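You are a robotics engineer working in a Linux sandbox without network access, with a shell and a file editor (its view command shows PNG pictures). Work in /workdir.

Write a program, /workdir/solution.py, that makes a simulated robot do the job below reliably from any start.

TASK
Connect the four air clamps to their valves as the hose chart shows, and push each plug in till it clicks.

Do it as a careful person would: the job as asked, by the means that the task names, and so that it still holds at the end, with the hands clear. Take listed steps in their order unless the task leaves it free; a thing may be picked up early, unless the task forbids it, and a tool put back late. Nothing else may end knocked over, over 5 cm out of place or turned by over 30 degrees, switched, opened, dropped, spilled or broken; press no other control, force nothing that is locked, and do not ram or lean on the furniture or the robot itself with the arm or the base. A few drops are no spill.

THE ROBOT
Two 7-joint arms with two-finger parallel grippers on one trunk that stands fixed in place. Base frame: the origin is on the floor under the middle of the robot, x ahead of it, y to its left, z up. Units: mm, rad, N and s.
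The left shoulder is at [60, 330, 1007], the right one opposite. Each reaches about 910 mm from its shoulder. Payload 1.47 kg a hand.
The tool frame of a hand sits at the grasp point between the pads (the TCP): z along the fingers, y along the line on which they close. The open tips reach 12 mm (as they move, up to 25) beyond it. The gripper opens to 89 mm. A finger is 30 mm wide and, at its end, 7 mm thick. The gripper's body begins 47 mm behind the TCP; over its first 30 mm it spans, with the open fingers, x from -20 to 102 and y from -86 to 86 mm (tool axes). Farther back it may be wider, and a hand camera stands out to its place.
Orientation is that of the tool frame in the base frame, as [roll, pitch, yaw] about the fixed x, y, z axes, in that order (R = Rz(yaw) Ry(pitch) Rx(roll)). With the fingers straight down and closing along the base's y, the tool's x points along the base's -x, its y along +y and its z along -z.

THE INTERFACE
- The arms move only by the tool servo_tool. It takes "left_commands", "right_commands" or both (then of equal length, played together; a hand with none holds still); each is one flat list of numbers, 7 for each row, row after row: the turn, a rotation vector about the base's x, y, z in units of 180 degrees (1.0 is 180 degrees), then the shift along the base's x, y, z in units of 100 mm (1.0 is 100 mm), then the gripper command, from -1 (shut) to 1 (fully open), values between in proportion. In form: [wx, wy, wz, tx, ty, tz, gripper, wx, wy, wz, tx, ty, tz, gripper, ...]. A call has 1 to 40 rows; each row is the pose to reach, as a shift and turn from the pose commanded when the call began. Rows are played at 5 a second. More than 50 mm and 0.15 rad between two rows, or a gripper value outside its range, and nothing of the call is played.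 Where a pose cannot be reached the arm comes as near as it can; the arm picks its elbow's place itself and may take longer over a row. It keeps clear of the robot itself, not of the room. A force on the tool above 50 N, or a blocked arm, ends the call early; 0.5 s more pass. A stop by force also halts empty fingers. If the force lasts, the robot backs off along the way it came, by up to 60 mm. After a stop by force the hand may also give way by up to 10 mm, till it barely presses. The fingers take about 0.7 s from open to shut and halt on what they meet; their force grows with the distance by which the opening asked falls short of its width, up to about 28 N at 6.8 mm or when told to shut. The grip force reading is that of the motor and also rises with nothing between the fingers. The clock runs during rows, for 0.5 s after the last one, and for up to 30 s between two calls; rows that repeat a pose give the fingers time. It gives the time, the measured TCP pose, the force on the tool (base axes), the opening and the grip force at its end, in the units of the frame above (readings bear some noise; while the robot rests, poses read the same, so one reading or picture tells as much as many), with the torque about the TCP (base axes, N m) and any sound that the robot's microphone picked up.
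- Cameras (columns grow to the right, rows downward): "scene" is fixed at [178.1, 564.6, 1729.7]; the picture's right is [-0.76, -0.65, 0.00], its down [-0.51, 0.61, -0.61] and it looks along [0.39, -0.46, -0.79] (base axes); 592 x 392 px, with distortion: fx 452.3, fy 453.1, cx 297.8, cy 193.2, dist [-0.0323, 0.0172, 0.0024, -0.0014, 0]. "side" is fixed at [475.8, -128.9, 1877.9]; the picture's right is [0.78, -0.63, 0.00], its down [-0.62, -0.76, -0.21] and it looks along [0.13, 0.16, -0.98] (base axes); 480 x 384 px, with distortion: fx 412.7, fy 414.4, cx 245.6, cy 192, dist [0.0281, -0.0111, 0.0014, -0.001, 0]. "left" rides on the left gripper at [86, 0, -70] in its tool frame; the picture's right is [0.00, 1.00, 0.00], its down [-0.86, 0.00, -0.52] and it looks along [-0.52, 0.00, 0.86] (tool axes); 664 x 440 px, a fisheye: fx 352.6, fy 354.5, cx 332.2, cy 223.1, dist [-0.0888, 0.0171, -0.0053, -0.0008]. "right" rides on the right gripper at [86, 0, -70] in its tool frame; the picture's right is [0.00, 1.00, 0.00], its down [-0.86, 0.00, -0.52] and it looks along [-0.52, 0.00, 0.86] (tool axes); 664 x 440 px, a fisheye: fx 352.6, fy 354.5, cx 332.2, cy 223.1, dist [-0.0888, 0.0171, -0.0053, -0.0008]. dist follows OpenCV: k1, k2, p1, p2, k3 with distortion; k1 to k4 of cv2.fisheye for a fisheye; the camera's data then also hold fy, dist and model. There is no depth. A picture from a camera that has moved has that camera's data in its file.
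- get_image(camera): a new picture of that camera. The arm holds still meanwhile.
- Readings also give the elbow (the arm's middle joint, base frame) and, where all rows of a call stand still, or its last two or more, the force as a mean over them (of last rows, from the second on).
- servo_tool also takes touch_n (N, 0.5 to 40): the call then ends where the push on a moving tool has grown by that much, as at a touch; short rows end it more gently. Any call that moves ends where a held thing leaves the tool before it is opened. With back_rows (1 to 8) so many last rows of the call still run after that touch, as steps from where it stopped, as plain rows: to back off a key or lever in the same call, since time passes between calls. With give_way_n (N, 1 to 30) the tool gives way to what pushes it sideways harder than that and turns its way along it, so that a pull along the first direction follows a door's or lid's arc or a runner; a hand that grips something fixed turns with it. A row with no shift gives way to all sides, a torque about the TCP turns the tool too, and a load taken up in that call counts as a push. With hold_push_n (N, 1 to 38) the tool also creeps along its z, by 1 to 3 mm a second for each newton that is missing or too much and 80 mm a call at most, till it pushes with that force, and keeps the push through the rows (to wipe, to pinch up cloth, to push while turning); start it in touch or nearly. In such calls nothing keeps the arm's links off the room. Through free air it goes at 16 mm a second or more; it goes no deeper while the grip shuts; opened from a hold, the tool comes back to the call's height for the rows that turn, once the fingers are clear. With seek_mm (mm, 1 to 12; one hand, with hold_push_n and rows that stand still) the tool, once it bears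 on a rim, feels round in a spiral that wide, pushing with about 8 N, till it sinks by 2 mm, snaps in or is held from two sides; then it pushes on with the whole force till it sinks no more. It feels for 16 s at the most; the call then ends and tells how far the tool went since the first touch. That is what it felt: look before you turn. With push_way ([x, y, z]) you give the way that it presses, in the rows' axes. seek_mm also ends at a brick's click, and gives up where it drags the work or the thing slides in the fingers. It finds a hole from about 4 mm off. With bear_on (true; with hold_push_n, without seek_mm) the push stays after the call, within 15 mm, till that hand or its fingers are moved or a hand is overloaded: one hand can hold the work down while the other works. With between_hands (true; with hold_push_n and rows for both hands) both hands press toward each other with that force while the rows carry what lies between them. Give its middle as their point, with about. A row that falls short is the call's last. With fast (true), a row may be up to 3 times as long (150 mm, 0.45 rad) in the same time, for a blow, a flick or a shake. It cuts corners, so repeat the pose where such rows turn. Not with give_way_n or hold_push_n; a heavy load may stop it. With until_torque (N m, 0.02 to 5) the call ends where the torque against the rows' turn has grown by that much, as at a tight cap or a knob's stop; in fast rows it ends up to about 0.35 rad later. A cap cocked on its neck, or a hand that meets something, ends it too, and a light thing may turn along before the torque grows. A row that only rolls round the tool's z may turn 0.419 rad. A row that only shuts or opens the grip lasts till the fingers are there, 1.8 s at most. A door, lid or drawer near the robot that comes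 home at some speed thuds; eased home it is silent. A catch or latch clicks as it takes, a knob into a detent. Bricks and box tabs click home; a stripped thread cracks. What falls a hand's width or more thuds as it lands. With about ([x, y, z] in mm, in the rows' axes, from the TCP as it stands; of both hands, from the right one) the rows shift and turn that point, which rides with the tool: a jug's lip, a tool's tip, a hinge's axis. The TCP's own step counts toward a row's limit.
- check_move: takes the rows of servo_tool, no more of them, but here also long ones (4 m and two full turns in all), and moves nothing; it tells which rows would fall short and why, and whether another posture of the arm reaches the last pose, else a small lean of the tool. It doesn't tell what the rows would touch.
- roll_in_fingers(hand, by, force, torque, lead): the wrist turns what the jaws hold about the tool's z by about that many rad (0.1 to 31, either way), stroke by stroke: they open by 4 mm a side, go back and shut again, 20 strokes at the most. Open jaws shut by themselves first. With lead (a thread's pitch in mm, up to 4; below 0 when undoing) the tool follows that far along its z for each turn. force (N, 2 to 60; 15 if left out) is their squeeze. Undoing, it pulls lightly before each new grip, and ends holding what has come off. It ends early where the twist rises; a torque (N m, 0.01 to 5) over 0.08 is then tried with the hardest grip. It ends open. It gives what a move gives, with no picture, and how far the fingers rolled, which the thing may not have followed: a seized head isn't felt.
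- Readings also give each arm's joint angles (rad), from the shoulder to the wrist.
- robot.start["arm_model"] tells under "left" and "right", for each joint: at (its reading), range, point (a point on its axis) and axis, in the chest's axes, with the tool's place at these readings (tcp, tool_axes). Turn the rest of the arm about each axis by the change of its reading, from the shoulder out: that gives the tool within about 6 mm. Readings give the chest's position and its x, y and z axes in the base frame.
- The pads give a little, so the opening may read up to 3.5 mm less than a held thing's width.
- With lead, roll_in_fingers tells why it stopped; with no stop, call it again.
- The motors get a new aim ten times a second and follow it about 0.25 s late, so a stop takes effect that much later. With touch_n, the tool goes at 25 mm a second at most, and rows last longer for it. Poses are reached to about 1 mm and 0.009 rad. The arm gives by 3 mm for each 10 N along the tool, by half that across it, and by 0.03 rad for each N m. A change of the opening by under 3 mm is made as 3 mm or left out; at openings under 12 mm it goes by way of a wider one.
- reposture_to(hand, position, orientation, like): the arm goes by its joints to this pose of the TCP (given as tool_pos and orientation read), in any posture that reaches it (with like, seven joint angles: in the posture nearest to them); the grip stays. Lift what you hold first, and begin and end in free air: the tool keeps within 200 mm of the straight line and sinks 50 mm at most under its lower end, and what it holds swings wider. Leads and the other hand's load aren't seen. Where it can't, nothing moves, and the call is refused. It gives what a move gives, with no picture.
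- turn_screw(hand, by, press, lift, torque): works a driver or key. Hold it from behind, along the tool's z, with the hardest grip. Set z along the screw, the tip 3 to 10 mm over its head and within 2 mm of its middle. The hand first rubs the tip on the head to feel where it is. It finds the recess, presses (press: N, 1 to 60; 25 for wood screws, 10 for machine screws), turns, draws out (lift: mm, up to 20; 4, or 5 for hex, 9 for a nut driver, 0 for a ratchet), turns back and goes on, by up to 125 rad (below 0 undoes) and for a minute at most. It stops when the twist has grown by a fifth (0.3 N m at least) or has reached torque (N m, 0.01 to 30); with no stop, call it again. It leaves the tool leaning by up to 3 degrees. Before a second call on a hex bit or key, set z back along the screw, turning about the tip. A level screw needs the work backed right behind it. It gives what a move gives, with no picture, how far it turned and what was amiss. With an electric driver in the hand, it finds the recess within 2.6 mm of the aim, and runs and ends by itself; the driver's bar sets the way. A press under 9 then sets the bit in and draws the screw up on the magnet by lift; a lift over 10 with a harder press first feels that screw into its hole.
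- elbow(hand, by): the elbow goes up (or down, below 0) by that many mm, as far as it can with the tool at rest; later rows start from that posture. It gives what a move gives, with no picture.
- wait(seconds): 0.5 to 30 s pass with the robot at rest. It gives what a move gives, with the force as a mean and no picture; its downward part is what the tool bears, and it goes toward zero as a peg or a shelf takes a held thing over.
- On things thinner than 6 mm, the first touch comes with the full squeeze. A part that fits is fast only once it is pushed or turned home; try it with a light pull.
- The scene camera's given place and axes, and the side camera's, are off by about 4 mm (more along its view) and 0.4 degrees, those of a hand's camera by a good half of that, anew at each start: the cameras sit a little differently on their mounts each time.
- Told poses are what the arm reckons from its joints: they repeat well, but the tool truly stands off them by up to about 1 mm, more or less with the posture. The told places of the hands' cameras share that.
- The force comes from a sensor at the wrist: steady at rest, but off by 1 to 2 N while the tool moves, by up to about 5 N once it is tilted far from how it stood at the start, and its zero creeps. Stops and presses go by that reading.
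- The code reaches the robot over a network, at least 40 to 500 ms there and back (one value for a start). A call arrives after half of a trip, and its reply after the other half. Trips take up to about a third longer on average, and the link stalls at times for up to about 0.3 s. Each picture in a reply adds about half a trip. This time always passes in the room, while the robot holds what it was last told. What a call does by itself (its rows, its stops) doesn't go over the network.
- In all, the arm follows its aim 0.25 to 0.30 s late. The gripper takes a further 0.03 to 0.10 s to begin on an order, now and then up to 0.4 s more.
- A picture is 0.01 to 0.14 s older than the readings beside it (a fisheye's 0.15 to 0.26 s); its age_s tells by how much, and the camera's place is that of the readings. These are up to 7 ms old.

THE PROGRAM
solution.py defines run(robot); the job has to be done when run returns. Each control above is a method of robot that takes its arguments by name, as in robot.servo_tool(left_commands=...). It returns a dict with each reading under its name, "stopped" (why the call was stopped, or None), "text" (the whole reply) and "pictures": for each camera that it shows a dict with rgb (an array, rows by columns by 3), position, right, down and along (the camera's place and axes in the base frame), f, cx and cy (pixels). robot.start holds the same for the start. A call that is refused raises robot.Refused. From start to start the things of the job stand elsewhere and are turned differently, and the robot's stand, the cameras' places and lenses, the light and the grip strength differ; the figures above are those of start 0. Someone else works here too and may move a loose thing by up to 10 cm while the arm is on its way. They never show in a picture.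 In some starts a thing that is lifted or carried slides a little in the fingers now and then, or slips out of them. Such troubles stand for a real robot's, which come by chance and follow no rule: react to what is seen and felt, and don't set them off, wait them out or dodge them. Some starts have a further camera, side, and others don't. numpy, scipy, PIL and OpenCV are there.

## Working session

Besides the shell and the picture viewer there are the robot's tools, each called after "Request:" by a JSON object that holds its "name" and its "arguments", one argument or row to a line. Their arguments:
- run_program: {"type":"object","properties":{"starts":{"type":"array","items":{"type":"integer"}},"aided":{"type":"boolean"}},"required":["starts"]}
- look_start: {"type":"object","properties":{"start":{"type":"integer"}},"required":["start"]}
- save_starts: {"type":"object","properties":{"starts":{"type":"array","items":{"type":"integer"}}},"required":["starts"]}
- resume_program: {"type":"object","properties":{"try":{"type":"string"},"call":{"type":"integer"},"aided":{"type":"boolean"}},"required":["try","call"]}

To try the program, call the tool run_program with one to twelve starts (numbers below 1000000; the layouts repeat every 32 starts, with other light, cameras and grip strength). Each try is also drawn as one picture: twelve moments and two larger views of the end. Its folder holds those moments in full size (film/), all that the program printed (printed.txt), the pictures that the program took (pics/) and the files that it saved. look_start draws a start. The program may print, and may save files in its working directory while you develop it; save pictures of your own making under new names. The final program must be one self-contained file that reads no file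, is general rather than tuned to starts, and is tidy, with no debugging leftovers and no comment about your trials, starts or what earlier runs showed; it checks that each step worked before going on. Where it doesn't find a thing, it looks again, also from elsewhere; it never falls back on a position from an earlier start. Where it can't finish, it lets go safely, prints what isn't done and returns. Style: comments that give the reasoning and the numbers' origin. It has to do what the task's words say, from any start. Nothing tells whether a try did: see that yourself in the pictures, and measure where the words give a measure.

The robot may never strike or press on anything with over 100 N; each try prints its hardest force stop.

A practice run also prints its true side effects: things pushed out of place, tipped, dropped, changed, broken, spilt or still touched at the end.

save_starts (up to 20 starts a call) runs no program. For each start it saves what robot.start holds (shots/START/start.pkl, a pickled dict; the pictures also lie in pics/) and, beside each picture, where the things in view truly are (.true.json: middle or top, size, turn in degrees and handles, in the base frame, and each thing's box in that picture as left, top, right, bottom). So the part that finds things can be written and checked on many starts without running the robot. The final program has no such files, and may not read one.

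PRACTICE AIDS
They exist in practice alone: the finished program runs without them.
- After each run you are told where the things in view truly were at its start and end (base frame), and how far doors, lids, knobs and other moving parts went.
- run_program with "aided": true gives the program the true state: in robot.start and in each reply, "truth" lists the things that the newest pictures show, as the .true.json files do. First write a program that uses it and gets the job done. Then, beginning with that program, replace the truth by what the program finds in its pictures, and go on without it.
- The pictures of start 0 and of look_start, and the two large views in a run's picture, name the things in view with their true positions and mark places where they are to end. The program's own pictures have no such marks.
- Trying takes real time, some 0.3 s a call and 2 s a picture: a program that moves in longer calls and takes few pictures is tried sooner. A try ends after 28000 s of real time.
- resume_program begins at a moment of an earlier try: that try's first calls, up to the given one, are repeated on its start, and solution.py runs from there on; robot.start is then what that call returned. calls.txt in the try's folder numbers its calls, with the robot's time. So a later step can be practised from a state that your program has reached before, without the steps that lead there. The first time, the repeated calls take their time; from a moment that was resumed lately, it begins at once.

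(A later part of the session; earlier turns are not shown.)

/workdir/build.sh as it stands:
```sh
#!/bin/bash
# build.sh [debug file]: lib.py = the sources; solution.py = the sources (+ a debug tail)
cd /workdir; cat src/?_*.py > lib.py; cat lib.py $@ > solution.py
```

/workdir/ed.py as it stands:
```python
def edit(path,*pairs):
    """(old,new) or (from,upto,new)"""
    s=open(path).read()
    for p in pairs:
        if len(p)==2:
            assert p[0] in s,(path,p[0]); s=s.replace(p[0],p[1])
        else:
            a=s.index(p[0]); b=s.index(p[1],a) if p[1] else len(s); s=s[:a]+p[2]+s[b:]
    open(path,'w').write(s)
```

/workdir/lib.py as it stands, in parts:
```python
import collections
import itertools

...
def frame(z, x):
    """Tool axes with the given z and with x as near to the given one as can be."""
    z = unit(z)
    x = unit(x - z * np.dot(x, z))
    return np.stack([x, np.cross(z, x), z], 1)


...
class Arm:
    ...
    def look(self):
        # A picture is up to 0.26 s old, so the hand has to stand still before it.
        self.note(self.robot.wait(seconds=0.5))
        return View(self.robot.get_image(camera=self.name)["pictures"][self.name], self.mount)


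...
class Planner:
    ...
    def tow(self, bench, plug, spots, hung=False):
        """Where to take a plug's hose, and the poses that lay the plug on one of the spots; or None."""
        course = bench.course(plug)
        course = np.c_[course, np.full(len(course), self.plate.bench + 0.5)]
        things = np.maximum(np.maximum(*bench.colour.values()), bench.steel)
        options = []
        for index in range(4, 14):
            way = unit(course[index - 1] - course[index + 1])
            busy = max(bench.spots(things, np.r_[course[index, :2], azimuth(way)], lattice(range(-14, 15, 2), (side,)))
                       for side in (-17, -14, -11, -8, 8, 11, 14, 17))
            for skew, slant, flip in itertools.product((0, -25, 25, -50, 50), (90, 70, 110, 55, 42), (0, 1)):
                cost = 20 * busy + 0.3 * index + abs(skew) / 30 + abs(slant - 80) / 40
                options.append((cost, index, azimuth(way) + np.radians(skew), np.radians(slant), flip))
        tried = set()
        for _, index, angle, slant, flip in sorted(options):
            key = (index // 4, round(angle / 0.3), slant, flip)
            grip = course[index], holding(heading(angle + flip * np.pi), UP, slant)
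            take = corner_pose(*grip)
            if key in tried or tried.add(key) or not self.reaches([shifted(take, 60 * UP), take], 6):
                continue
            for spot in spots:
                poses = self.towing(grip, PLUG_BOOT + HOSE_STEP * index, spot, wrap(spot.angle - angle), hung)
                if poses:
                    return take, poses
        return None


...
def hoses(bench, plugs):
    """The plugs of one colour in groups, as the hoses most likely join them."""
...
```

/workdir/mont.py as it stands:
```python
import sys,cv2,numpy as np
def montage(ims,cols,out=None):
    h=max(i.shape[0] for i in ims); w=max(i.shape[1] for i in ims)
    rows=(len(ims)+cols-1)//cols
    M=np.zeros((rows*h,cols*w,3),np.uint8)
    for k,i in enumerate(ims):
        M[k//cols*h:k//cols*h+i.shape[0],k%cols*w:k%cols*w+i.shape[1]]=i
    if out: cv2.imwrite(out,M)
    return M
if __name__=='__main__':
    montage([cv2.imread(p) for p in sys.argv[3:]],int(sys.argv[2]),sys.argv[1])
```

```bash
cd /workdir && cat src/h_hand.py
```

```text
# ------------------------------------------------------------------ handling

# Places (toward the camera, sideways) at which a port's hole is felt for. The camera
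# cannot see how a held plug lies toward or away from it, so that way comes first.
FEELING = ((0, 0), (4, 0), (-4, 0), (8, 0), (-8, 0), (0, 0), (0, 4), (0, -4), (12, 0), (-12, 0), (0, 8), (0, -8))
SAFE_HEIGHT = 190.0         # finger tips over the bench between steps: over the hoses' arches


class Hand(Arm):
    """An arm that gets about the room, looks, and handles plugs."""

    def __init__(self, robot, name, room):
        super().__init__(robot, name)
        self.room = room

    def lack(self, pose):
        """How far a pose's finger tips are under the safe height."""
        return self.room.bench + SAFE_HEIGHT - (pose[0] + FINGER_TIP * pose[1][:, 2])[2]

    def overhead(self, pose):
        """Poses at the safe height over a pose, drawn in more and more for the sake of reach."""
        inward = heading(azimuth(self.pivots[0] - pose[0]))
        return [shifted(pose, max(0, self.lack(pose)) * UP + back * inward) for back in (0, 30, 60, 100)]

    def rise(self):
        if self.lack((self.pos, self.axes)) > 10:
            poses = self.overhead((self.pos, self.axes))
            self.travel(next((p for p in poses if self.room.track(self, self.joints, [p], 0) is not None), poses[-1]))

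    def go(self, pose):
        """Brings the empty hand to a pose from above."""
        self.rise()
        postures = (self.room.posture(self, p) for p in self.overhead(pose))
        above = next((joints for joints in postures if joints is not None), None)
        if above is None:
            raise Setback(f"the {self.name} arm cannot reach a pose")
        if not self.room.swing_is_clear(self, self.joints, above):
            # Drawn in and up, the hand can turn as it likes.
            for joints in (self.joints, above):
                self.swing(np.r_[joints[0], 0.0, -0.3, 1.5, 0.0, 1.3, joints[6]])
        self.swing(above)
        self.travel(pose)

    def park(self):
        self.go((np.array([380.0, 520.0 * self.side, 1080.0]), frame(-UP, [0, -self.side, 0])))

    def look_from(self, eye, target, top):
        """A picture from eye; the hand rolls a little where the wrist needs that."""
        eye, target = np.array(eye, float), np.array(target, float)
        poses = [aimed(eye, target, turn(unit(eye - target) * roll) @ top)
                 for roll in (0, 0.25, -0.25, 0.5, -0.5, 0.8, -0.8)]
        self.go(next((p for p in poses if self.room.posture(self, p) is not None), poses[0]))
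        return self.look()

    def port_views(self, middle):
        """Three close pictures of the ports, from places well apart."""
        s = self.side
        near = np.array([middle[0], s * max(s * middle[1], 40), middle[2]])
        self.opening = FULL_OPENING
        return [self.look_from(near + eye, middle, top) for eye, top in (
            ([-110, 30 * s, 235], [-1, -0.5 * s, 0]), ([-30, 70 * s, 260], [0, -s, 0]), ([10, 0, 260], [1, 0, 0]))]

    def find_plate(self):
        """Finds the ports, and this hand's camera error, from four different views."""
        s = self.side
        for y in (50, -150, 250, 0):
            view = self.look_from([500, s * max(y + 30, 0), BENCH_GUESS + 340], [660, s * y, BENCH_GUESS], [-1, 0, 0])
            pose = search_plate(view)
            if pose is None:
                continue
            plate, mount, agreeing = fit_plate([view] + self.port_views(pose[:3]), pose)
            if agreeing >= 32:
                # Each arm keeps its own plate, which takes up that arm's own errors.
                self.plate, self.mount = plate, mount
                self.room.plate, self.room.bench = plate, plate.bench
                return
        raise Setback("the plate with the ports was not found")

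    def read_chart(self):
        """Finds the chart behind the plate; returns each valve's clamp."""
        centre = self.plate.centre
        for eye, aside in (([-130, 60, 260], 0), ([-60, -60, 240], -120), ([-60, 160, 240], 160), ([-200, 100, 300], 0)):
            view = self.look_from(centre + np.multiply(eye, [1, self.side, 1]), centre + [330, aside * self.side, 130], -UP)
            chart = find_chart(view, self.plate)
            clamps = chart and chart.read(view)
            if clamps:
                self.room.chart = chart
                return clamps
        raise Setback("the hose chart could not be read")

    def survey(self, shift):
        """Maps this arm's side of the bench from two pictures taken from one point."""
        centre, s = self.plate.centre, self.side
        below = np.array([centre[0] + 20, centre[1] + 280 * s, self.plate.bench])
        eye = below + 340 * UP + np.multiply(shift, [1, s, 1])
        poses = [aimed(eye, below + [0, s * y, 0], np.array([0, -s, 0])) for y in (170, -50)]
        self.go(poses[0])
        self.set_opening(FULL_OPENING)
        views = [self.look()]
        self.travel(poses[1])
        views.append(self.look())
        return Map(views, self.plate, (centre[0] - 220, centre[0] + 300), sorted([centre[1], centre[1] + 620 * s]))

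    # On the bench

    def touch_down(self, pose, opening=GRASP_OPENING):
        """Sets the open fingers' corner on the bench, whose height is known to 1 mm."""
        self.opening = opening
        self.travel(shifted(pose, 25 * UP), shifted(pose, 10 * UP), rest=1)
        self.travel(shifted(pose, -1.5 * UP), step=3)

    def tow(self, take, poses):
        self.go(shifted(take, 60 * UP))
        self.touch_down(take)
        self.set_opening(0)
        # The hose is 4 mm thick, and the pads give by 1 mm.
        if not 1 < self.width < 5.5:
            raise Setback(f"the fingers shut to {self.width} mm, which is not one hose")
        self.travel(*poses, step=20)
        self.set_opening(GRASP_OPENING)

    def shut_on_plug(self):
        self.set_opening(0)
        # The hexagon is 11 mm over its flats and 12.7 mm over its corners.
        if not 10.2 < self.width < 13.6:
            raise Setback(f"the fingers shut to {self.width} mm, which is not the plug alone")

    def inspect(self, grasp):
        """The plug as two close looks show it: their parallax tells how high its neck is."""
        (x, y, _), plug = grasp.found.neck, grasp.found
        sightings, slopes = [], []
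        for move, aside in ((self.go, 30), (self.travel, -30)):
            move(self.drawn_in(shifted(grasp.hover, aside * plug.side + 10 * UP)))
            close = Map([self.look()], self.plate, (x - 70, x + 70), (y - 70, y + 70), 0.5)
            seen = [p for p in close.plugs(0.2) if p.colour == plug.colour and p.distance(plug) < 14]
            if not seen:
                raise Setback("the plug is no longer there")
            sightings.append(seen[0])
            slopes.append((close.eye - seen[0].neck) / (close.eye - seen[0].neck)[2])
        spread = slopes[0] - slopes[1]
        # The 1.5 mm taken off are the measure's noise; most plugs lie flat.
        height = np.clip((sightings[1].neck - sightings[0].neck) @ spread / (spread @ spread + 0.01), 0, 20)
        height = min(height, max(0, 2 * (height - 1.5)))
        # A lifted plug rests on its hexagon's front edge, and from 18 degrees on, on its nipple.
        tilt = np.interp(height, [0, 7, 12.7, 20], np.radians([0, 18, 30, 45]))
        neck = (sightings[0].neck + sightings[1].neck + height * (slopes[0] + slopes[1])) / 2
        return Plug(plug.colour, neck, azimuth(sightings[0].way + sightings[1].way), plug.score, tilt)

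    def pick(self, grasp):
        """Takes a plug after a close look at it; returns the grasp as it was made."""
        made = Grasp(self.inspect(grasp), self.plate.bench, grasp.slant, grasp.skew)
        self.touch_down(made.pose, made.opening)
        self.shut_on_plug()
        return made

    def slide(self, grasp, colour):
        """How much farther out than reckoned the camera sees the plug's boot; None if that is hidden."""
        view = self.look()
        along = np.arange(-26, 32, 0.25)
        spots = (grasp.tip + 4.5 * grasp.front + np.multiply.outer(along - PLUG_TIP, grasp.way)[:, None]
                 + np.multiply.outer([-11, 11, -2.7, 0, 2.7], [0, 1, 0]))
        tint = warmth(view.sample(view.rgb, self.pos + spots @ self.axes.T)) * (1 if colour == "yellow" else -1)
        paint = ramp(tint, 0.2, 0.45)
        # The other colour, or this one on the fingers as well, is a hose that passes in front.
        shown = (1 - paint[:, :2].max(1)) * (1 - ramp(-tint[:, 2:], 0.3, 0.5).max(1))
        # The boot is 9 mm of paint before 15 mm of steel; its face looks 0.7 mm farther out than it is.
        fits = np.correlate((paint[:, 2:].mean(1) - 0.5) * shown, np.r_[np.full(36, 1 / 36), np.full(60, -1 / 60)], "valid")
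        face = fits.argmax() + 36
        return along[face] - 0.7 if fits.max() > 0.45 and shown[face - 8:face + 12].mean() > 0.7 else None

    def sight(self, grasp, colour):
        """Corrects where the plug's tip is taken to be; tells whether the camera could see that."""
        slide = self.slide(grasp, colour)
        grasp.tip = grasp.tip + (slide or 0) * grasp.way
        return slide is not None

    # At the port

    def depth(self, grasp, mouth):
        return mouth[2] - (self.pos + self.axes @ grasp.tip)[2]

    def lean(self, by, load):
        """Presses down by that many mm more (about 1 N each) and yields to the side load.

        The arm gives mostly in its shoulder. Turning the aim about the shoulder
        makes up for just that, where aiming straight down would bend the plug.
        """
        lever = self.pos - self.pivots[0]
        spin = unit(np.cross(UP, lever)) * by / np.hypot(*lever[:2])
        shift = np.cross(spin, lever) + 0.1 * load * [1, 1, 0]
        count = int(abs(by) / 2.5) + 1
        self.send([(spin * k / count, shift * k / count) for k in range(1, count + 1)])

    def ease(self, rest):
        """Takes the load off the hand, so that it doesn't jump when it opens."""
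        for _ in range(4):
            load = self.force - rest
            if abs(load[2]) < 2.5 and np.linalg.norm(load) < 4.5:
                break
            self.lean(-0.8 * load[2], load)

    def stir(self, grasp, mouth, front):
        """Circles the nipple just over the port, to push off a hose that sags onto it.

        Such a hose would be pinched under the hexagon. 11 mm out, it drops between the collars.
        """
        axes = np.array([heading(front), heading(front + np.pi / 2)])
        standing = np.reshape([self.plate.mouth(port) for port in self.room.filled], (-1, 3))
        path = [mouth + 8 * UP, mouth + 1.5 * UP]
        for angle in front + np.arange(10) * np.pi / 4:
            for radius in (11, 8, 5, 0):
                point = mouth + radius * heading(angle) + 1.5 * UP
                # The fingers, as far up as a standing plug reaches, cover this box.
                if (box_distance((standing - point) @ axes.T, [-8, -14], [45, 14]).min(initial=9) > 8
                        and self.room.posture(self, grasp.upright(point, front), 2, self.joints) is not None):
                    break
            path.append(point)
        self.travel(*[grasp.upright(point, front) for point in path + [mouth + 1.5 * UP]], step=6)

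    def seat(self, grasp, aim, front):
        """Sets the nipple down at the aim with 11 N; returns the force at rest, and its way since the first touch."""
        self.travel(grasp.upright(aim + 4 * UP, front))
        self.travel(grasp.upright(aim + 3 * UP, front), rest=2)
        rest, touched = self.force, None
        for _ in range(16):
            load, depth = self.force - rest, self.depth(grasp, aim)
            # From 6 mm down, it is the hexagon that meets the collar.
            if touched is None and load[2] > 1.5 and depth < 6:
                touched = self.pos
            if load[2] > 11 or depth > HOME_DEPTH:
                break
            if touched is None:
                self.send([(np.zeros(3), -2 * UP)])
            else:
                self.lean(3, load)
        return rest, np.zeros(3) if touched is None else self.pos - touched

    def push(self, grasp, mouth, rest):
        """Leans on the plug till it has clicked and is right down, or till the fingers slip.

        The click takes about 22 N. A hand that gets deeper than the plug can go is slipping on it.
        """
        for _ in range(16):
            load = self.force - rest
            if load[2] > (22 if self.heard("snap") else 30) or self.depth(grasp, mouth) > HOME_DEPTH + 1:
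                break
            self.lean(4 if load[2] < 16 else 2.5, load)
        self.ease(rest)

    def regrip(self, grasp, mouth):
        """Takes the standing plug anew, deeper between the pads, where they hold 30 N rather than 18."""
        axes = self.axes
        self.set_opening(19)
        # This point of the fingers goes this high over the mouth, which leaves them 5 mm to push.
        point, height = (([-FINGER_HALF, 0, FINGER_TIP - 12], 8) if grasp.crosswise
                         else ([-3, 0, FINGER_TIP], max(13, 9 + 5 * np.tan(grasp.slant))))
        self.travel((mouth + height * UP - axes @ point, axes), step=8, rest=2)
        rest = self.force
        self.shut_on_plug()
        # A plug that is seated but not home stands about 5.5 mm deep.
        grasp.tip = (mouth - 5.5 * UP - self.pos) @ self.axes
        return rest

    @staticmethod
    def doorway(pose, front):
        """Poses that lead the open fingers off a standing plug, away from its hose."""
        return [shifted(pose, 25 * heading(front) + 25 * UP), shifted(pose, 50 * heading(front) + 90 * UP)]

    def press_home(self, grasp, port, rest):
        """Pushes a seated plug in; tells whether it clicked."""
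        mouth = self.plate.mouth(port)
        self.forget("snap")
        self.push(grasp, mouth, rest)
        for _ in range(2):
            # A plug that is seen right down without a click went down beside the port, and must not be let go.
            if self.heard("snap") or (self.sight(grasp, port[2]) and self.depth(grasp, mouth) > HOME_DEPTH - 1.2):
                break
            self.push(grasp, mouth, self.regrip(grasp, mouth))
        return self.heard("snap")

    def plug_in(self, grasp, front, port):
        """Feels for the port under the held plug and pushes the plug home."""
        mouth = self.plate.mouth(port)
        aims = [mouth + ahead * heading(front) + aside * heading(front + np.pi / 2) for ahead, aside in FEELING]
        pushes, seated = 0, True
        for _ in FEELING:
            if self.width < 8:
                raise Setback("the plug slipped out of the fingers")
            if seated:
                self.sight(grasp, port[2])
                self.stir(grasp, mouth, front)
            aim = aims.pop(0)
            rest, way = self.seat(grasp, aim, front)
            # The nipple stays put on the collar, sinks by 2 to 5 mm in the hole, and by 7 to 9 off the collar's edge.
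            seated = 1.2 < -way[2] < 6
            if seated and self.press_home(grasp, port, rest):
                return
            if not seated:
                self.ease(rest)
            if -way[2] >= 6 and np.hypot(*way[:2]) > 1:
                # The edge has pushed it straight away from the hole, which lies 8.5 mm from there.
                aims.insert(0, aim - 8.5 * heading(azimuth(way)))
            self.travel((self.pos + (self.depth(grasp, mouth) + (20 if seated else 7)) * UP, self.axes), step=6)
            pushes += seated
            if pushes == 3:
                break
        raise Setback("the plug did not go in")

    def insert(self, grasp, route, front, port):
        """Carries the held plug along the route, pushes it home and lets go."""
        try:
            self.travel(*route, step=30)
            self.plug_in(grasp, front, port)
        except Setback:
            # Rather than dropped where it is, the plug is taken back the way it came.
            if self.width > 8:
                nearest = np.argmin([np.linalg.norm(pos - self.pos) for pos, _ in route])
                self.follow(route[nearest::-1], 30)
            raise
        self.room.filled.add(port)
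        self.set_opening(22)
        self.travel(*self.doorway((self.pos, self.axes), front), step=20)
        if grasp.crosswise:
            # A level hand has its elbow out, and from there a move by the joints would dip to the plate.
            self.travel(self.drawn_in((self.pos + 60 * UP, frame(-UP, -heading(front)))))

    def unplug(self, pose, front, port):
        doorway = self.doorway(pose, front)
        self.opening = 24
        self.go(doorway[1])
        self.travel(doorway[0], pose, step=12)
        self.shut_on_plug()
        self.room.filled.discard(port)
        self.travel(shifted(pose, 35 * UP), step=5)
```

```bash
cd /workdir && cat src/i_job.py; python3 lg.py 033_start107 | head -80
```

```text
# ------------------------------------------------------------------- the job

# Shifts of the survey's eye (ahead, outward, up), for another look after a setback.
VIEWPOINTS = ((0, 0, 0), (-70, 40, -40), (30, -50, -50))
# Headings (degrees) to lay a towed plug in. A far one that points at the robot cannot be turned to the first ones.
STAGING_ANGLES = ((90, 60, 30, 0), (120,), (150,))


def clutter(bench, plug):
    """How much of other hoses and plugs lies where the fingers take a plug, 0 to 1.

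    A hose along the fingers' way reads 1, one across it 0.2, and one over the plug thrice that.
    """
    pose, paint = np.r_[plug.neck[:2], plug.angle], np.maximum(*bench.colour.values())
    return max(weight * bench.spots(image, pose, lattice(np.arange(3, 20), (side,)))
               for image, sides, weight in ((paint, range(-18, 19, 2), 1), (paint, (0,), 3),
                                            (bench.steel, (-17, -14, 14, 17), 1))
               for side in sides)


def is_free(bench, plug):
    """Whether a plug can be taken as it lies.

    A hose across the first 70 mm of its own would be caught between that and the fingers, and come along.
    """
    return clutter(bench, plug) < 0.4 and bench.uncovered(plug) > 70


def awkwardness(bench, plug, own, side):
    """How likely trouble is if a hose, whose plugs are own, is taken by this plug; 0 for a hose that lies alone."""
    # A hose that lies under another one lifts that one too.
    covered = any(bench.uncovered(p) < HOSE_LENGTH for p in own)
    # A hose that bends outward from its port stays as it is laid; the other way it springs about.
    springy = side * bench.fold(plug) > 0
    return (12 * clutter(bench, plug) + 6 * max(clutter(bench, p) for p in own) + 8 * (not is_free(bench, plug))
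            + 4 * (2 - len(own)) + 6 * covered + 4 * springy)


def hoses(bench, plugs):
    """The plugs of one colour in groups, as the hoses most likely join them."""
    costs = {(i, j): bench.pair_cost(plugs[i], plugs[j]) for i, j in itertools.combinations(range(len(plugs)), 2)}
    choices = [pairs for count in range(3) for pairs in itertools.combinations(costs, count)
               if len({i for pair in pairs for i in pair}) == 2 * count]
    best = min(choices, key=lambda pairs: sum(costs[pair] - 24 for pair in pairs))
    groups = [[plugs[i] for i in pair] for pair in best]
    # False finds score under 0.45.
    return groups + [[p] for p in plugs if p.score > 0.45 and not any(p in group for group in groups)]


def free_end(bench, plugs, anchor, spare):
    """The plug whose hose comes from the anchor, or None.

    Taking a plug of the colour's other hose would join the wrong ports, so a choice also
    has to account for that hose, whose plugs were last seen as spare. Costs are as in a trace.
    """
    def moved(plug):
        return min([8] + [plug.distance(old) / 5 for old in spare])

    def rest_cost(rest):
        ways = [(24 if spare else 0, ())]
        if spare:
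            ways += [(14 + moved(p), (p,)) for p in rest]
            ways += [((moved(a) + moved(b) + bench.pair_cost(a, b)) / 2, (a, b)) for a, b in itertools.combinations(rest, 2)]
        return min(cost + 15 * sum(p.score > 0.45 and p not in used for p in rest) for cost, used in ways)

    options = [(10 + rest_cost(plugs), 0, None)]
    for plug in plugs:
        if plug.score > 0.35 and np.linalg.norm(plug.neck - anchor) < HOSE_LENGTH + 20:
            cost = 6 * (1 - plug.score) + 8 - moved(plug) + bench.anchor_cost(plug, anchor) / 2
            options.append((cost + rest_cost([p for p in plugs if p is not plug]), len(options), plug))
    return min(options)[2]


class Job:
    def __init__(self, robot):
        self.room = Room()
        self.hands = {name: Hand(robot, name, self.room) for name in ("left", "right")}
        self.busy = None
        self.links = []     # (hand, outer port, inner port), in the order of work
        self.spare = {}     # for a hand and a colour, the plugs of the hose not yet taken
        self.laid = {}      # for an outer port, the directions that its hose was laid in so far
        self.setbacks = 0
        self.tows = 0

    def use(self, hand):
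        """Gives the bench to one hand at a time."""
        for other in self.hands.values():
            if other is not hand and self.busy in (other, None):
                other.park()
        self.busy = hand

    def begin(self, hand, bench, links):
        """Takes the easiest hose for one of the links and plugs it into the outer port."""
        planner, plugs, options = Planner(hand, self.room), bench.plugs(), []
        for link in links:
            mine = [p for p in plugs if p.colour == link[0][2]][:5]
            # A plug in the outermost port would stand in the way of the hose from the one beside it.
            outermost = link[0][2] == ("blue" if hand.side > 0 else "yellow")
            for own in hoses(bench, mine):
                lanes = list(itertools.islice(planner.lanes(bench, link, own), 3))
                errands, spare = [lane.errand for lane in lanes], [p for p in mine if p not in own and p.score > 0.45]
                for plug in own if lanes else []:
                    plan = planner.grasp(plug, errands[0])
                    cost = (awkwardness(bench, plug, own, hand.side) + (1.5 * plan[0].crosswise if plan else 5)
                            + np.linalg.norm(plug.neck - errands[0].mouth) / 100 + 3 * outermost + lanes[0].crowding / 4)
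                    options.append((cost, len(options), plug, errands, spare))
        for _, _, plug, errands, spare in sorted(options):
            self.spare[hand, plug.colour] = spare
            if self.bring(hand, bench, plug, errands):
                return
            for angles in STAGING_ANGLES:
                # If a tow didn't help, the hose may be twisted so that it presses its plugs together.
                if self.tow(hand, bench, plug, planner.staging_spots(bench, plug, errands[0], angles), self.tows > 0):
                    return
        raise Setback("no hose was found within reach and with room to lay it out")

    def finish(self, hand, bench, link):
        """Plugs in the second end of a hose that has its first in one of the link's ports."""
        planner, colour = Planner(hand, self.room), link[0][2]
        plugs = [p for p in bench.plugs() if p.colour == colour]
        plug = None
        if link[0] in self.room.filled:
            plug = free_end(bench, plugs, hand.plate.mouth(link[0]), self.spare[hand, colour])
            if not plug and not self.setbacks:
                raise Setback("a hose's second plug is not in sight")
        if plug and self.bring(hand, bench, plug, [Errand(hand, link[1], link[0])]):
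            return
        lanes = list(itertools.islice(planner.lanes(bench, link, [plug] if plug else []), 6))
        # The hose springs back from any other way than straight out from its port.
        spots = [lane.spot for lane in lanes if plug and lane.spot.distance(plug) > 35]
        if self.tows + self.setbacks < 2 and self.tow(hand, bench, plug, spots):
            return
        # Wherever the free end has got to, the plugged one can be found: start from that again.
        port = link[0] if link[0] in self.room.filled else link[1]
        # Laid in the same direction as before, the hose would land as before.
        used = self.laid.get(link[0], [])
        for errand, _, _ in sorted(lanes, key=lambda lane: sum(abs(lane.errand.outward - angle) < 0.14 for angle in used)):
            plan = planner.unplugging(port, errand)
            if plan:
                grasp, pose, route, yaw = plan
                hand.unplug(pose, grasp.plug.angle, port)
                self.deliver(hand, grasp, route, yaw, errand)
                return
        raise Setback("a hose's second plug is out of reach")

    def bring(self, hand, bench, plug, errands):
        """Does one of the errands with a plug if it can be taken where it lies; tells whether it could."""
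        planner = Planner(hand, self.room)
        for ways, errand in itertools.product((PLAIN, SKEWED, AWKWARD), errands if is_free(bench, plug) else []):
            plan = planner.grasp(plug, errand, [way for way in ways if Grasp(plug, hand.plate.bench, *way).has_room(bench)])
            if plan:
                grasp = hand.pick(plan[0])
                yaw = plan[1] + wrap(plug.angle - grasp.found.angle)
                self.deliver(hand, grasp, errand.route(grasp, yaw), yaw, errand)
                return True
        return False

    def deliver(self, hand, grasp, route, yaw, errand):
        hand.insert(grasp, route, grasp.plug.angle + yaw, errand.port)
        self.tows = 0
        if errand.outward is not None:
            self.laid.setdefault(errand.port, []).append(errand.outward)

    def tow(self, hand, bench, plug, spots, hung=False):
        """Tows a plug by its hose to one of the spots, if the arm can; tells whether it could."""
        planner = Planner(hand, self.room)
        plan = spots and (hung and planner.tow(bench, plug, spots, hung) or planner.tow(bench, plug, spots))
        if plan:
            self.tows += 1
            hand.tow(*plan)
        return bool(plan)

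    def check_ports(self):
        """Strikes off the plugged ports that are seen to be open."""
        hand = self.busy
        hand.forget("pop")
        scores = plugged(hand.port_views(hand.plate.centre), hand.plate)
        self.room.filled -= {port for port, score in zip(PORTS, scores) if score < -0.2}

    def step(self):
        """Does the next thing that the ports' state asks for."""
        todo = sorted((l for l in self.links if not self.room.filled >= set(l[1:])),
                      key=lambda l: -len(self.room.filled & set(l[1:])))
        hand, outer, inner = todo[0]
        self.use(hand)
        bench = hand.survey(VIEWPOINTS[self.setbacks % len(VIEWPOINTS)])
        if self.room.filled & {outer, inner}:
            self.finish(hand, bench, (outer, inner))
        else:
            self.begin(hand, bench, [l[1:] for l in todo if l[1][:2] == outer[:2]])

    def share_out(self, clamps):
        """Gives each arm the two valves and clamps nearer to it, and sets the order of work.

        Links that end at an inner valve come first: their hoses are the ones that others sag onto.
        """
        pairs = sorted(enumerate(clamps), key=sum)
        for hand, share in ((self.hands["left"], pairs[:2]), (self.hands["right"], pairs[2:])):
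            for valve, clamp in share:
                outer, inner = sorted([("valve", valve), ("clamp", clamp)], key=lambda block: hand.side * block[1])
                self.links += [(hand, (*outer, colour), (*inner, colour)) for colour in COLOURS]
        # The arm that is farther from the plate begins: it needs the most room for its hand.
        nearer = np.sign(self.room.plate.centre[1])
        self.links.sort(key=lambda link: (link[1][0], nearer * link[0].side * (1 if link[1][0] == "clamp" else -1)))

    def prepare(self):
        for hand in self.hands.values():
            self.use(hand)
            hand.find_plate()
        self.share_out(self.busy.read_chart())

    def work(self):
        self.prepare()
        idle = 0
        while len(self.room.filled) < len(PORTS) and idle < 12:
            before = len(self.room.filled)
            try:
                self.step()
                self.setbacks = 0
                # A pop is a plug coming out of its port.
                if self.busy.heard("pop") or len(self.room.filled) == len(PORTS):
                    self.check_ports()
            except Setback as setback:
                print("trying again:", setback)
                self.setbacks += 1
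                self.busy.set_opening(GRASP_OPENING)
            idle = 0 if len(self.room.filled) > before else idle + 1

    def leave(self):
        """Takes both hands clear and tells what is not done."""
        for hand in self.hands.values():
            try:
                hand.set_opening(max(hand.opening, GRASP_OPENING))
                if hand is self.busy:
                    hand.park()
            except Setback as setback:
                print("not parked:", setback)
        missing = [f"{row} {block + 1} {colour}" for row, block, colour in PORTS
                   if (row, block, colour) not in self.room.filled]
        if missing:
            print("not done, no plug in:", ", ".join(missing))


def run(robot):
    job = Job(robot)
    try:
        job.work()
    except Setback as setback:
        print("giving up:", setback)
    job.leave()

1570 #8 B r c0.64 y(650,-482,41|0.80) V4y@-98- TOW
1600 #25 B r c0.80 y(725,-446,63|0.57) V4y@-118- TOW
1631 #42 B r >V4y/35f167 -3.7/7 rg y(682,-405,75|0.69) 
1710 #98 F r >C3y/35s20 4.3/-18 y(678,-454,-130|0.78) 
```

```bash
cd /workdir && sed -n 1,70p runs/033_start107/log.txt | cut -c1-220; ls runs/033_start107 runs/033_start107/pics | head -60; cat mm.py
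```

```text
1562.8 #1     servo 5 [ 615.3 -502.8  954.4] F [ 0.3 -0.2  0.6] w 88.8 q [ 0.   0.4 -0.6  1.6  0.6  1.2 -1.8]   
1564.5 #2     repos 0 [ 688.  -480.2 1004.1] F [0.2 0.1 0.8] w 88.8 q [-0.1  0.7 -0.4  0.9  0.3  1.6 -1.9]   
1565.3 #3     servo 1 [ 688.5 -479.7 1004.3] F [0.  0.3 0.3] w 88.8 q [-0.1  0.7 -0.4  0.9  0.3  1.5 -1.9]   
1568.3 #6     servo 5 [ 688.6 -421.8  972. ] F [ 0.2  0.  -0.1] w 88.8 q [-0.3  0.8 -0.1  0.9  0.7  1.7 -2. ]   
1569.5 #8 > begin r . ((V4y C3y))
1569.5 #8 plugs (y(650,-482,41|0.80) y(637,-483,70|0.67))
1569.5 #8 < hoses = ((y(650,-482,41|0.80) y(637,-483,70|0.67)))
1569.5 #8 clutter 0.64 u 345
1569.5 #8 < bring r . y(650,-482,41|0.80) (EV4y@-98 EV4y@-103 EV4y@-108) = False
1569.5 #8 < staging_spots  = (s(608,-420,60|0.00) s(728,-440,60|0.00) s(648,-380,60|0.00) s(688,-380,60|0.00))
1569.5 #8 > tow ([ 629.8 -499.9  769.8] R) (([ 629.8 -499.9  846.8] R) ([ 62
1571.7 #9     repos 0 [ 629.3 -499.8  954.3] F [ 0.1 -0.3  0.2] w 88.8 q [-0.   0.4 -0.5  1.6  0.6  1.2 -1.8]   
1573.2 #10     servo 4 [ 630.3 -500.2  829.5] F [0.3 0.4 0.7] w 88.8 q [-0.1  0.6 -0.4  1.7  0.7  1.  -1.9]   
1574.5 #11     servo 3 [ 630.  -499.8  780.3] F [0.4 0.1 0.3] w 20.4 q [-0.1  0.7 -0.4  1.7  0.8  0.9 -2. ]   
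1576.9 #12     servo 5 [ 629.4 -499.9  768.8] F [ 1.2 -0.6  2.2] w 20.4 q [-0.1  0.7 -0.4  1.7  0.8  0.9 -2. ]   
1578.4 #13     servo 2 [ 629.3 -500.3  770.4] F [-1.8 -0.5  6.8] w 3.3 q [-0.1  0.7 -0.4  1.7  0.8  0.9 -2. ]   
1587.0 #14     servo 40 [ 743.8 -412.5  846.7] F [0.3 0.1 0.6] w 3.3 q [ 0.   0.8 -0.4  1.2  0.7  1.1 -1.6]   
1589.0 #15     servo 6 [ 715.  -463.   771.8] F [ 0.7 -0.3  0.7] w 2.7 q [-0.   0.9 -0.4  1.3  0.8  1.  -1.8]   
1590.2 #16     servo 2 [ 714.9 -462.9  771.7] F [ 0.4 -0.1  0.4] w 20.1 q [-0.   0.9 -0.4  1.3  0.8  1.  -1.8]   
1592.0 #17     servo 5 [ 714.9 -463.   954.5] F [0.1 0.2 0.6] w 20.1 q [-0.   0.7 -0.4  1.2  0.6  1.3 -1.6]   
1593.4 #18     repos 0 [ 688.1 -479.8 1003.7] F [-0.2  0.2 -0.1] w 20.1 q [-0.1  0.7 -0.4  0.9  0.3  1.5 -1.9]   
1594.2 #19     servo 1 [ 688.  -480.  1003.7] F [ 0.5  0.  -0.2] w 20.1 q [-0.1  0.7 -0.4  0.9  0.3  1.5 -1.9]   
1595.9 #20     servo 2 [ 687.9 -480.  1003.7] F [ 0.5 -0.2  0. ] w 88.8 q [-0.1  0.7 -0.4  0.9  0.3  1.5 -1.9]   
1598.8 #23     servo 5 [ 689.1 -420.6  974.2] F [0.8 0.3 0.4] w 88.8 q [-0.3  0.8 -0.1  0.9  0.7  1.7 -2. ]   
1599.9 #25 > begin r . ((V4y C3y))
1599.9 #25 plugs (y(725,-446,63|0.57))
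1599.9 #25 < hoses = ((y(725,-446,63|0.57)))
1599.9 #25 clutter 0.80 u 345
1599.9 #25 < bring r . y(725,-446,63|0.57) (EV4y@-118 EV4y@-108 EV4y@-113) = False
1599.9 #25 < staging_spots  = (s(688,-400,60|0.00) s(648,-420,60|0.00) s(648,-380,60|0.00) s(768,-340,60|0.00))
1599.9 #25 > tow ([ 691.1 -508.4  769.8] R) (([ 691.1 -508.4  891.8] R) ([ 69
1602.3 #26     repos 0 [ 690.6 -508.2  953.9] F [0.3 0.5 0. ] w 88.8 q [-0.1  0.6 -0.4  1.4  0.6  1.1 -1.4]   
1603.8 #27     servo 4 [ 691.8 -508.6  831.1] F [0.  0.1 1.2] w 88.8 q [-0.1  0.7 -0.3  1.5  0.7  0.9 -1.5]   
1605.8 #28     servo 3 [ 691.2 -508.5  778.6] F [0.4 0.3 0.2] w 19.5 q [-0.1  0.8 -0.3  1.5  0.7  0.8 -1.6]   
1607.3 #29     servo 4 [ 691.3 -508.3  768.5] F [0.2 0.4 0.3] w 19.5 q [-0.1  0.8 -0.3  1.5  0.7  0.8 -1.6]   
1608.5 #30     servo 2 [ 691.3 -508.2  768.5] F [0.2 0.6 0.3] w 3.3 q [-0.1  0.8 -0.3  1.5  0.7  0.8 -1.6]   
1617.2 #31     servo 40 [ 686.6 -402.9  924.1] F [ 0.6 -0.3  0.2] w 3.3 q [-0.   0.5 -0.3  1.5  0.5  1.1 -1.5]   
1620.3 #32     servo 12 [ 652.6 -461.1  771.9] F [0.1 0.1 0.4] w 3.3 q [-0.1  0.7 -0.2  1.7  0.7  0.8 -1.8]   
1621.5 #33     servo 2 [ 652.5 -461.5  772. ] F [0.2 0.  0.6] w 20.1 q [-0.1  0.7 -0.2  1.7  0.7  0.8 -1.8]   
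1623.2 #34     servo 5 [ 651.7 -462.   953.6] F [ 0.3 -0.3 -0.1] w 20.1 q [-0.1  0.4 -0.3  1.6  0.5  1.2 -1.6]   
1624.8 #35     repos 0 [ 688.2 -480.2 1004.6] F [ 0.2 -0.2  0.6] w 20.1 q [-0.1  0.7 -0.3  1.   0.3  1.5 -1.9]   
1625.6 #36     servo 1 [ 688.2 -480.2 1004.8] F [0.4 0.3 0.5] w 20.1 q [-0.1  0.7 -0.3  1.   0.3  1.5 -1.9]   
1627.2 #37     servo 2 [ 688.3 -480.2 1004.3] F [ 0.1  0.1 -0.2] w 88.8 q [-0.1  0.7 -0.3  0.9  0.3  1.5 -1.9]   
1630.2 #40     servo 5 [ 688.2 -421.5  972.2] F [0.5 0.  0.6] w 88.8 q [-0.3  0.8 -0.1  0.9  0.7  1.7 -2. ]   
1631.2 #42 > begin r . ((V4y C3y))
1631.2 #42 plugs (y(682,-405,75|0.69) y(602,-560,-119|0.68))
1631.2 #42 < hoses = ((y(682,-405,75|0.69) y(602,-560,-119|0.68)))
1631.2 #42 clutter 0.00 u 345
1631.2 #42 > pick 
1634.2 #43     repos 0 [ 646.4 -424.8  945.3] F [0.1 0.3 0. ] w 88.8 q [-0.3  0.6 -0.2  1.5  1.   1.5 -2.2]   
1636.3 #44     servo 3 [ 644.8 -426.2  832.8] F [ 0.3 -0.2  0.3] w 88.8 q [-0.3  0.8 -0.2  1.5  1.1  1.4 -2.3]   
1637.3 #46 plugs (y(683,-405,74|0.69))
1638.6 #47     servo 2 [ 703.6 -441.5  833.1] F [0.1 0.4 0.4] w 88.8 q [-0.4  1.  -0.2  1.2  1.1  1.5 -2.2]   
1639.9 #49 plugs (y(683,-405,75|0.71))
1639.9 #49 < inspect  = y(683,-405,75|0.69)
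1641.6 #50     servo 4 [ 683.2 -404.3  778.1] F [-0.3  0.1  0.1] w 20.4 q [-0.3  0.9 -0.2  1.4  1.1  1.3 -2.3]   
1643.9 #51     servo 4 [ 683.  -405.1  766.8] F [-0.3 -0.1  2.8] w 20.4 q [-0.3  1.  -0.2  1.4  1.1  1.3 -2.3]   
1645.1 #52     servo 2 [ 682.5 -405.   766.7] F [-0.9 -0.1  3.3] w 12.9 q [-0.3  1.  -0.2  1.4  1.1  1.3 -2.3]   
1645.1 #52 < pick  = G[y(683,-405,75|0.69) 35]
1645.1 #52 errand V4y front 167 slant 35 skew 0
1653.8 #53     servo 40 [ 691.  -251.9  863. ] F [ 0.   0.6 -0.4] w 12.9 q [ 0.5  0.5 -0.4  2.  -0.5  0.1 -2.3]   
1654.7 #54     servo 1 [ 691.3 -253.5  847.6] F [-0.7  0.2  0.3] w 12.9 q [ 0.5  0.5 -0.4  2.  -0.5  0.1 -2.3]   
1655.7 #56 < sight = 1.1/-21.0
1662.0 #57     servo 27 [ 691.5 -253.4  827.8] F [-0.3 -0.3  0.5] w 12.9 q [ 0.5  0.5 -0.4  2.  -0.4  0.  -2.3]   
1662.8 #58     servo 1 [ 690.8 -252.6  830.4] F [ 0.3 -0.2  0.1] w 12.9 q [ 0.5  0.5 -0.4  2.  -0.4  0.1 -2.3]   
1664.0 #59     servo 3 [ 691.6 -253.3  829.4] F [-0.2  0.2  0.4] w 12.9 q [ 0.5  0.5 -0.4  2.  -0.4  0.  -2.3]   
1664.9 #60     servo 1 [ 691.4 -253.3  827.7] F [0.  0.  0.4] w 12.9 q [ 0.5  0.5 -0.4  2.  -0.4  0.  -2.3]   
1665.8 #61     servo 1 [ 691.6 -253.8  826.5] F [-1.6  0.8  2.2] w 12.9 q [ 0.5  0.5 -0.4  2.  -0.4  0.  -2.3]   
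1666.8 #62     servo 2 [ 691.6 -253.4  825.3] F [ 1.3 -1.   4.4] w 12.9 q [ 0.5  0.6 -0.4  2.  -0.4  0.  -2.3]   
1667.9 #63     servo 2 [ 691.6 -253.8  824.5] F [ 2.2 -0.6  5.6] w 12.9 q [ 0.5  0.6 -0.5  2.  -0.5  0.  -2.3]   
runs/033_start107:
c_0046.jpg
c_0049.jpg
c_0104.jpg
c_0107.jpg
calls.txt
film
film.png
log.txt
m_0008.jpg
m_0025.jpg
m_0042.jpg
m_0098.jpg
pics
printed.txt
solution.py

runs/033_start107/pics:
1185_right.json
1185_right.png
1188_right.json
1188_right.png
1202_right.json
1202_right.png
1206_right.json
1206_right.png
1220_right.json
1220_right.png
1223_right.json
1223_right.png
1227_right.json
1227_right.png
1230_right.json
1230_right.png
1237_right.json
1237_right.png
1258_right.json
1258_right.png
1277_right.json
1277_right.png
1280_right.json
1280_right.png
1286_right.json
1286_right.png
1289_right.json
1289_right.png
1296_right.json
1296_right.png
# mm.py out cols run:call ... : saved survey maps
import sys,glob,cv2
from mont import montage
ims=[]
for a in sys.argv[3:]:
    run,c=a.split(':'); f=min(glob.glob(f'runs/{run}/m_*.jpg'),key=lambda f:abs(int(f[-8:-4])-int(c))); im=cv2.imread(f)
    im=cv2.resize(im,None,fx=.62,fy=.62,interpolation=cv2.INTER_AREA); cv2.putText(im,run[9:],(5,30),0,.5,(0,0,255),1); ims.append(im)
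montage(ims,int(sys.argv[2]),sys.argv[1])
```

```bash
cd /workdir && python3 - <<'E'
import cv2,numpy as np
ims=[cv2.imread(f'runs/033_start107/m_{c:04d}.jpg') for c in (8,25,42)]
print(ims[0].shape)
H,W=ims[0].shape[:2]
out=np.hstack([cv2.resize(im[int(H*.3):, int(W*.5):],None,fx=1.2,fy=1.2) for im in ims])
cv2.imwrite('v/a.png',out); print(out.shape)
E
```

```text
(676, 806, 3)
(569, 1452, 3)
```

View /workdir/v/a.png

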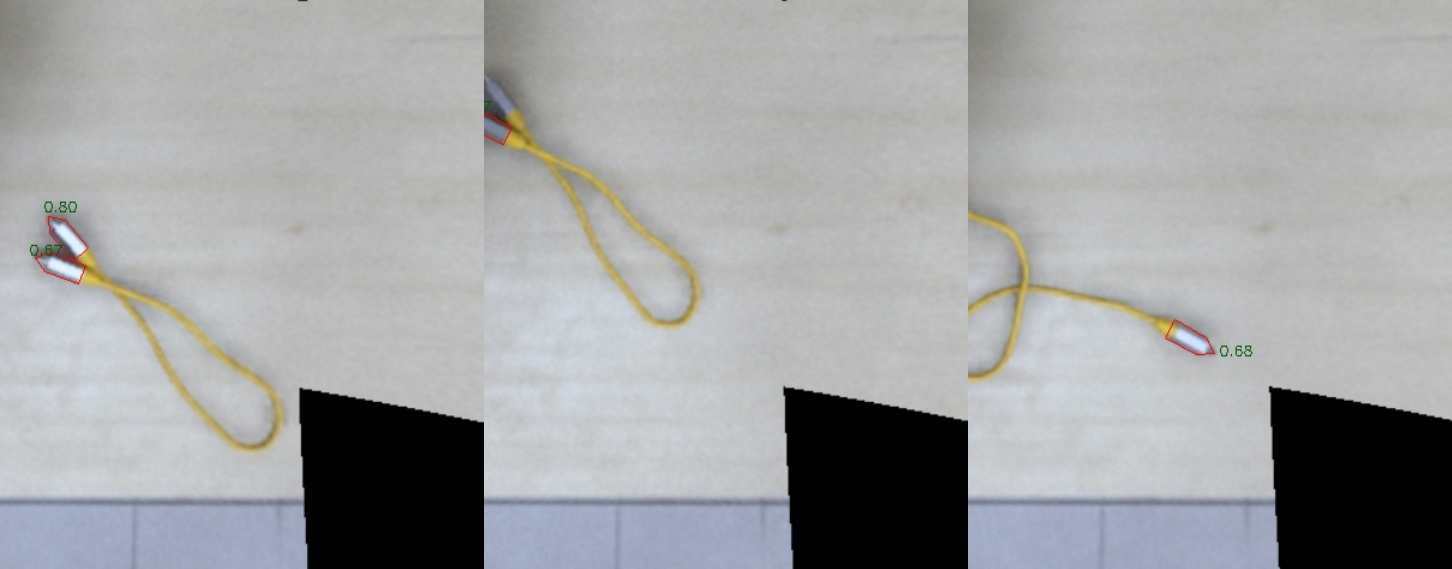

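```bash
cd /workdir && cat > /tmp/e.py <<'E'
from ed import edit
edit('src/g_plan.py',
("""        for index in range(4, 14):
""","""        # A twisted hose crosses itself close behind its boots, where the fingers would take both strands.
        for index in range(10, 17) if hung else range(4, 14):
"""))
edit('src/a_geo.py',
("import collections\n", '''"""Connects four air clamps to their valves as the hose chart shows.

The hand cameras find the plate with its sixteen ports, the chart and the loose hoses.
Each arm then serves its own side of the bench, one plug at a time:

1. It maps the bench and picks the hose that lies most freely.
2. It takes one plug, lays the hose out over bare bench, and pushes that plug into the outer port.
3. It maps the bench again, follows the same hose to its other plug, and pushes that into the inner port.

A plug counts as home only when its click was heard, and all ports are looked at once more at the end.
A plug that cannot be taken where it lies is first towed by its hose. After any setback the work
goes on from a fresh look. Lengths are in mm, angles in rad and forces in N, in the robot's base frame.
"""
import collections
'''))
E
PYTHONPATH=. python3 /tmp/e.py && ./build.sh debug_tail.py && python3 -c "import lib" && python3 -m pyflakes lib.py; awk 'length>125' lib.py | wc -l
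```

```text
2
python3.13: No module named pyflakes
```

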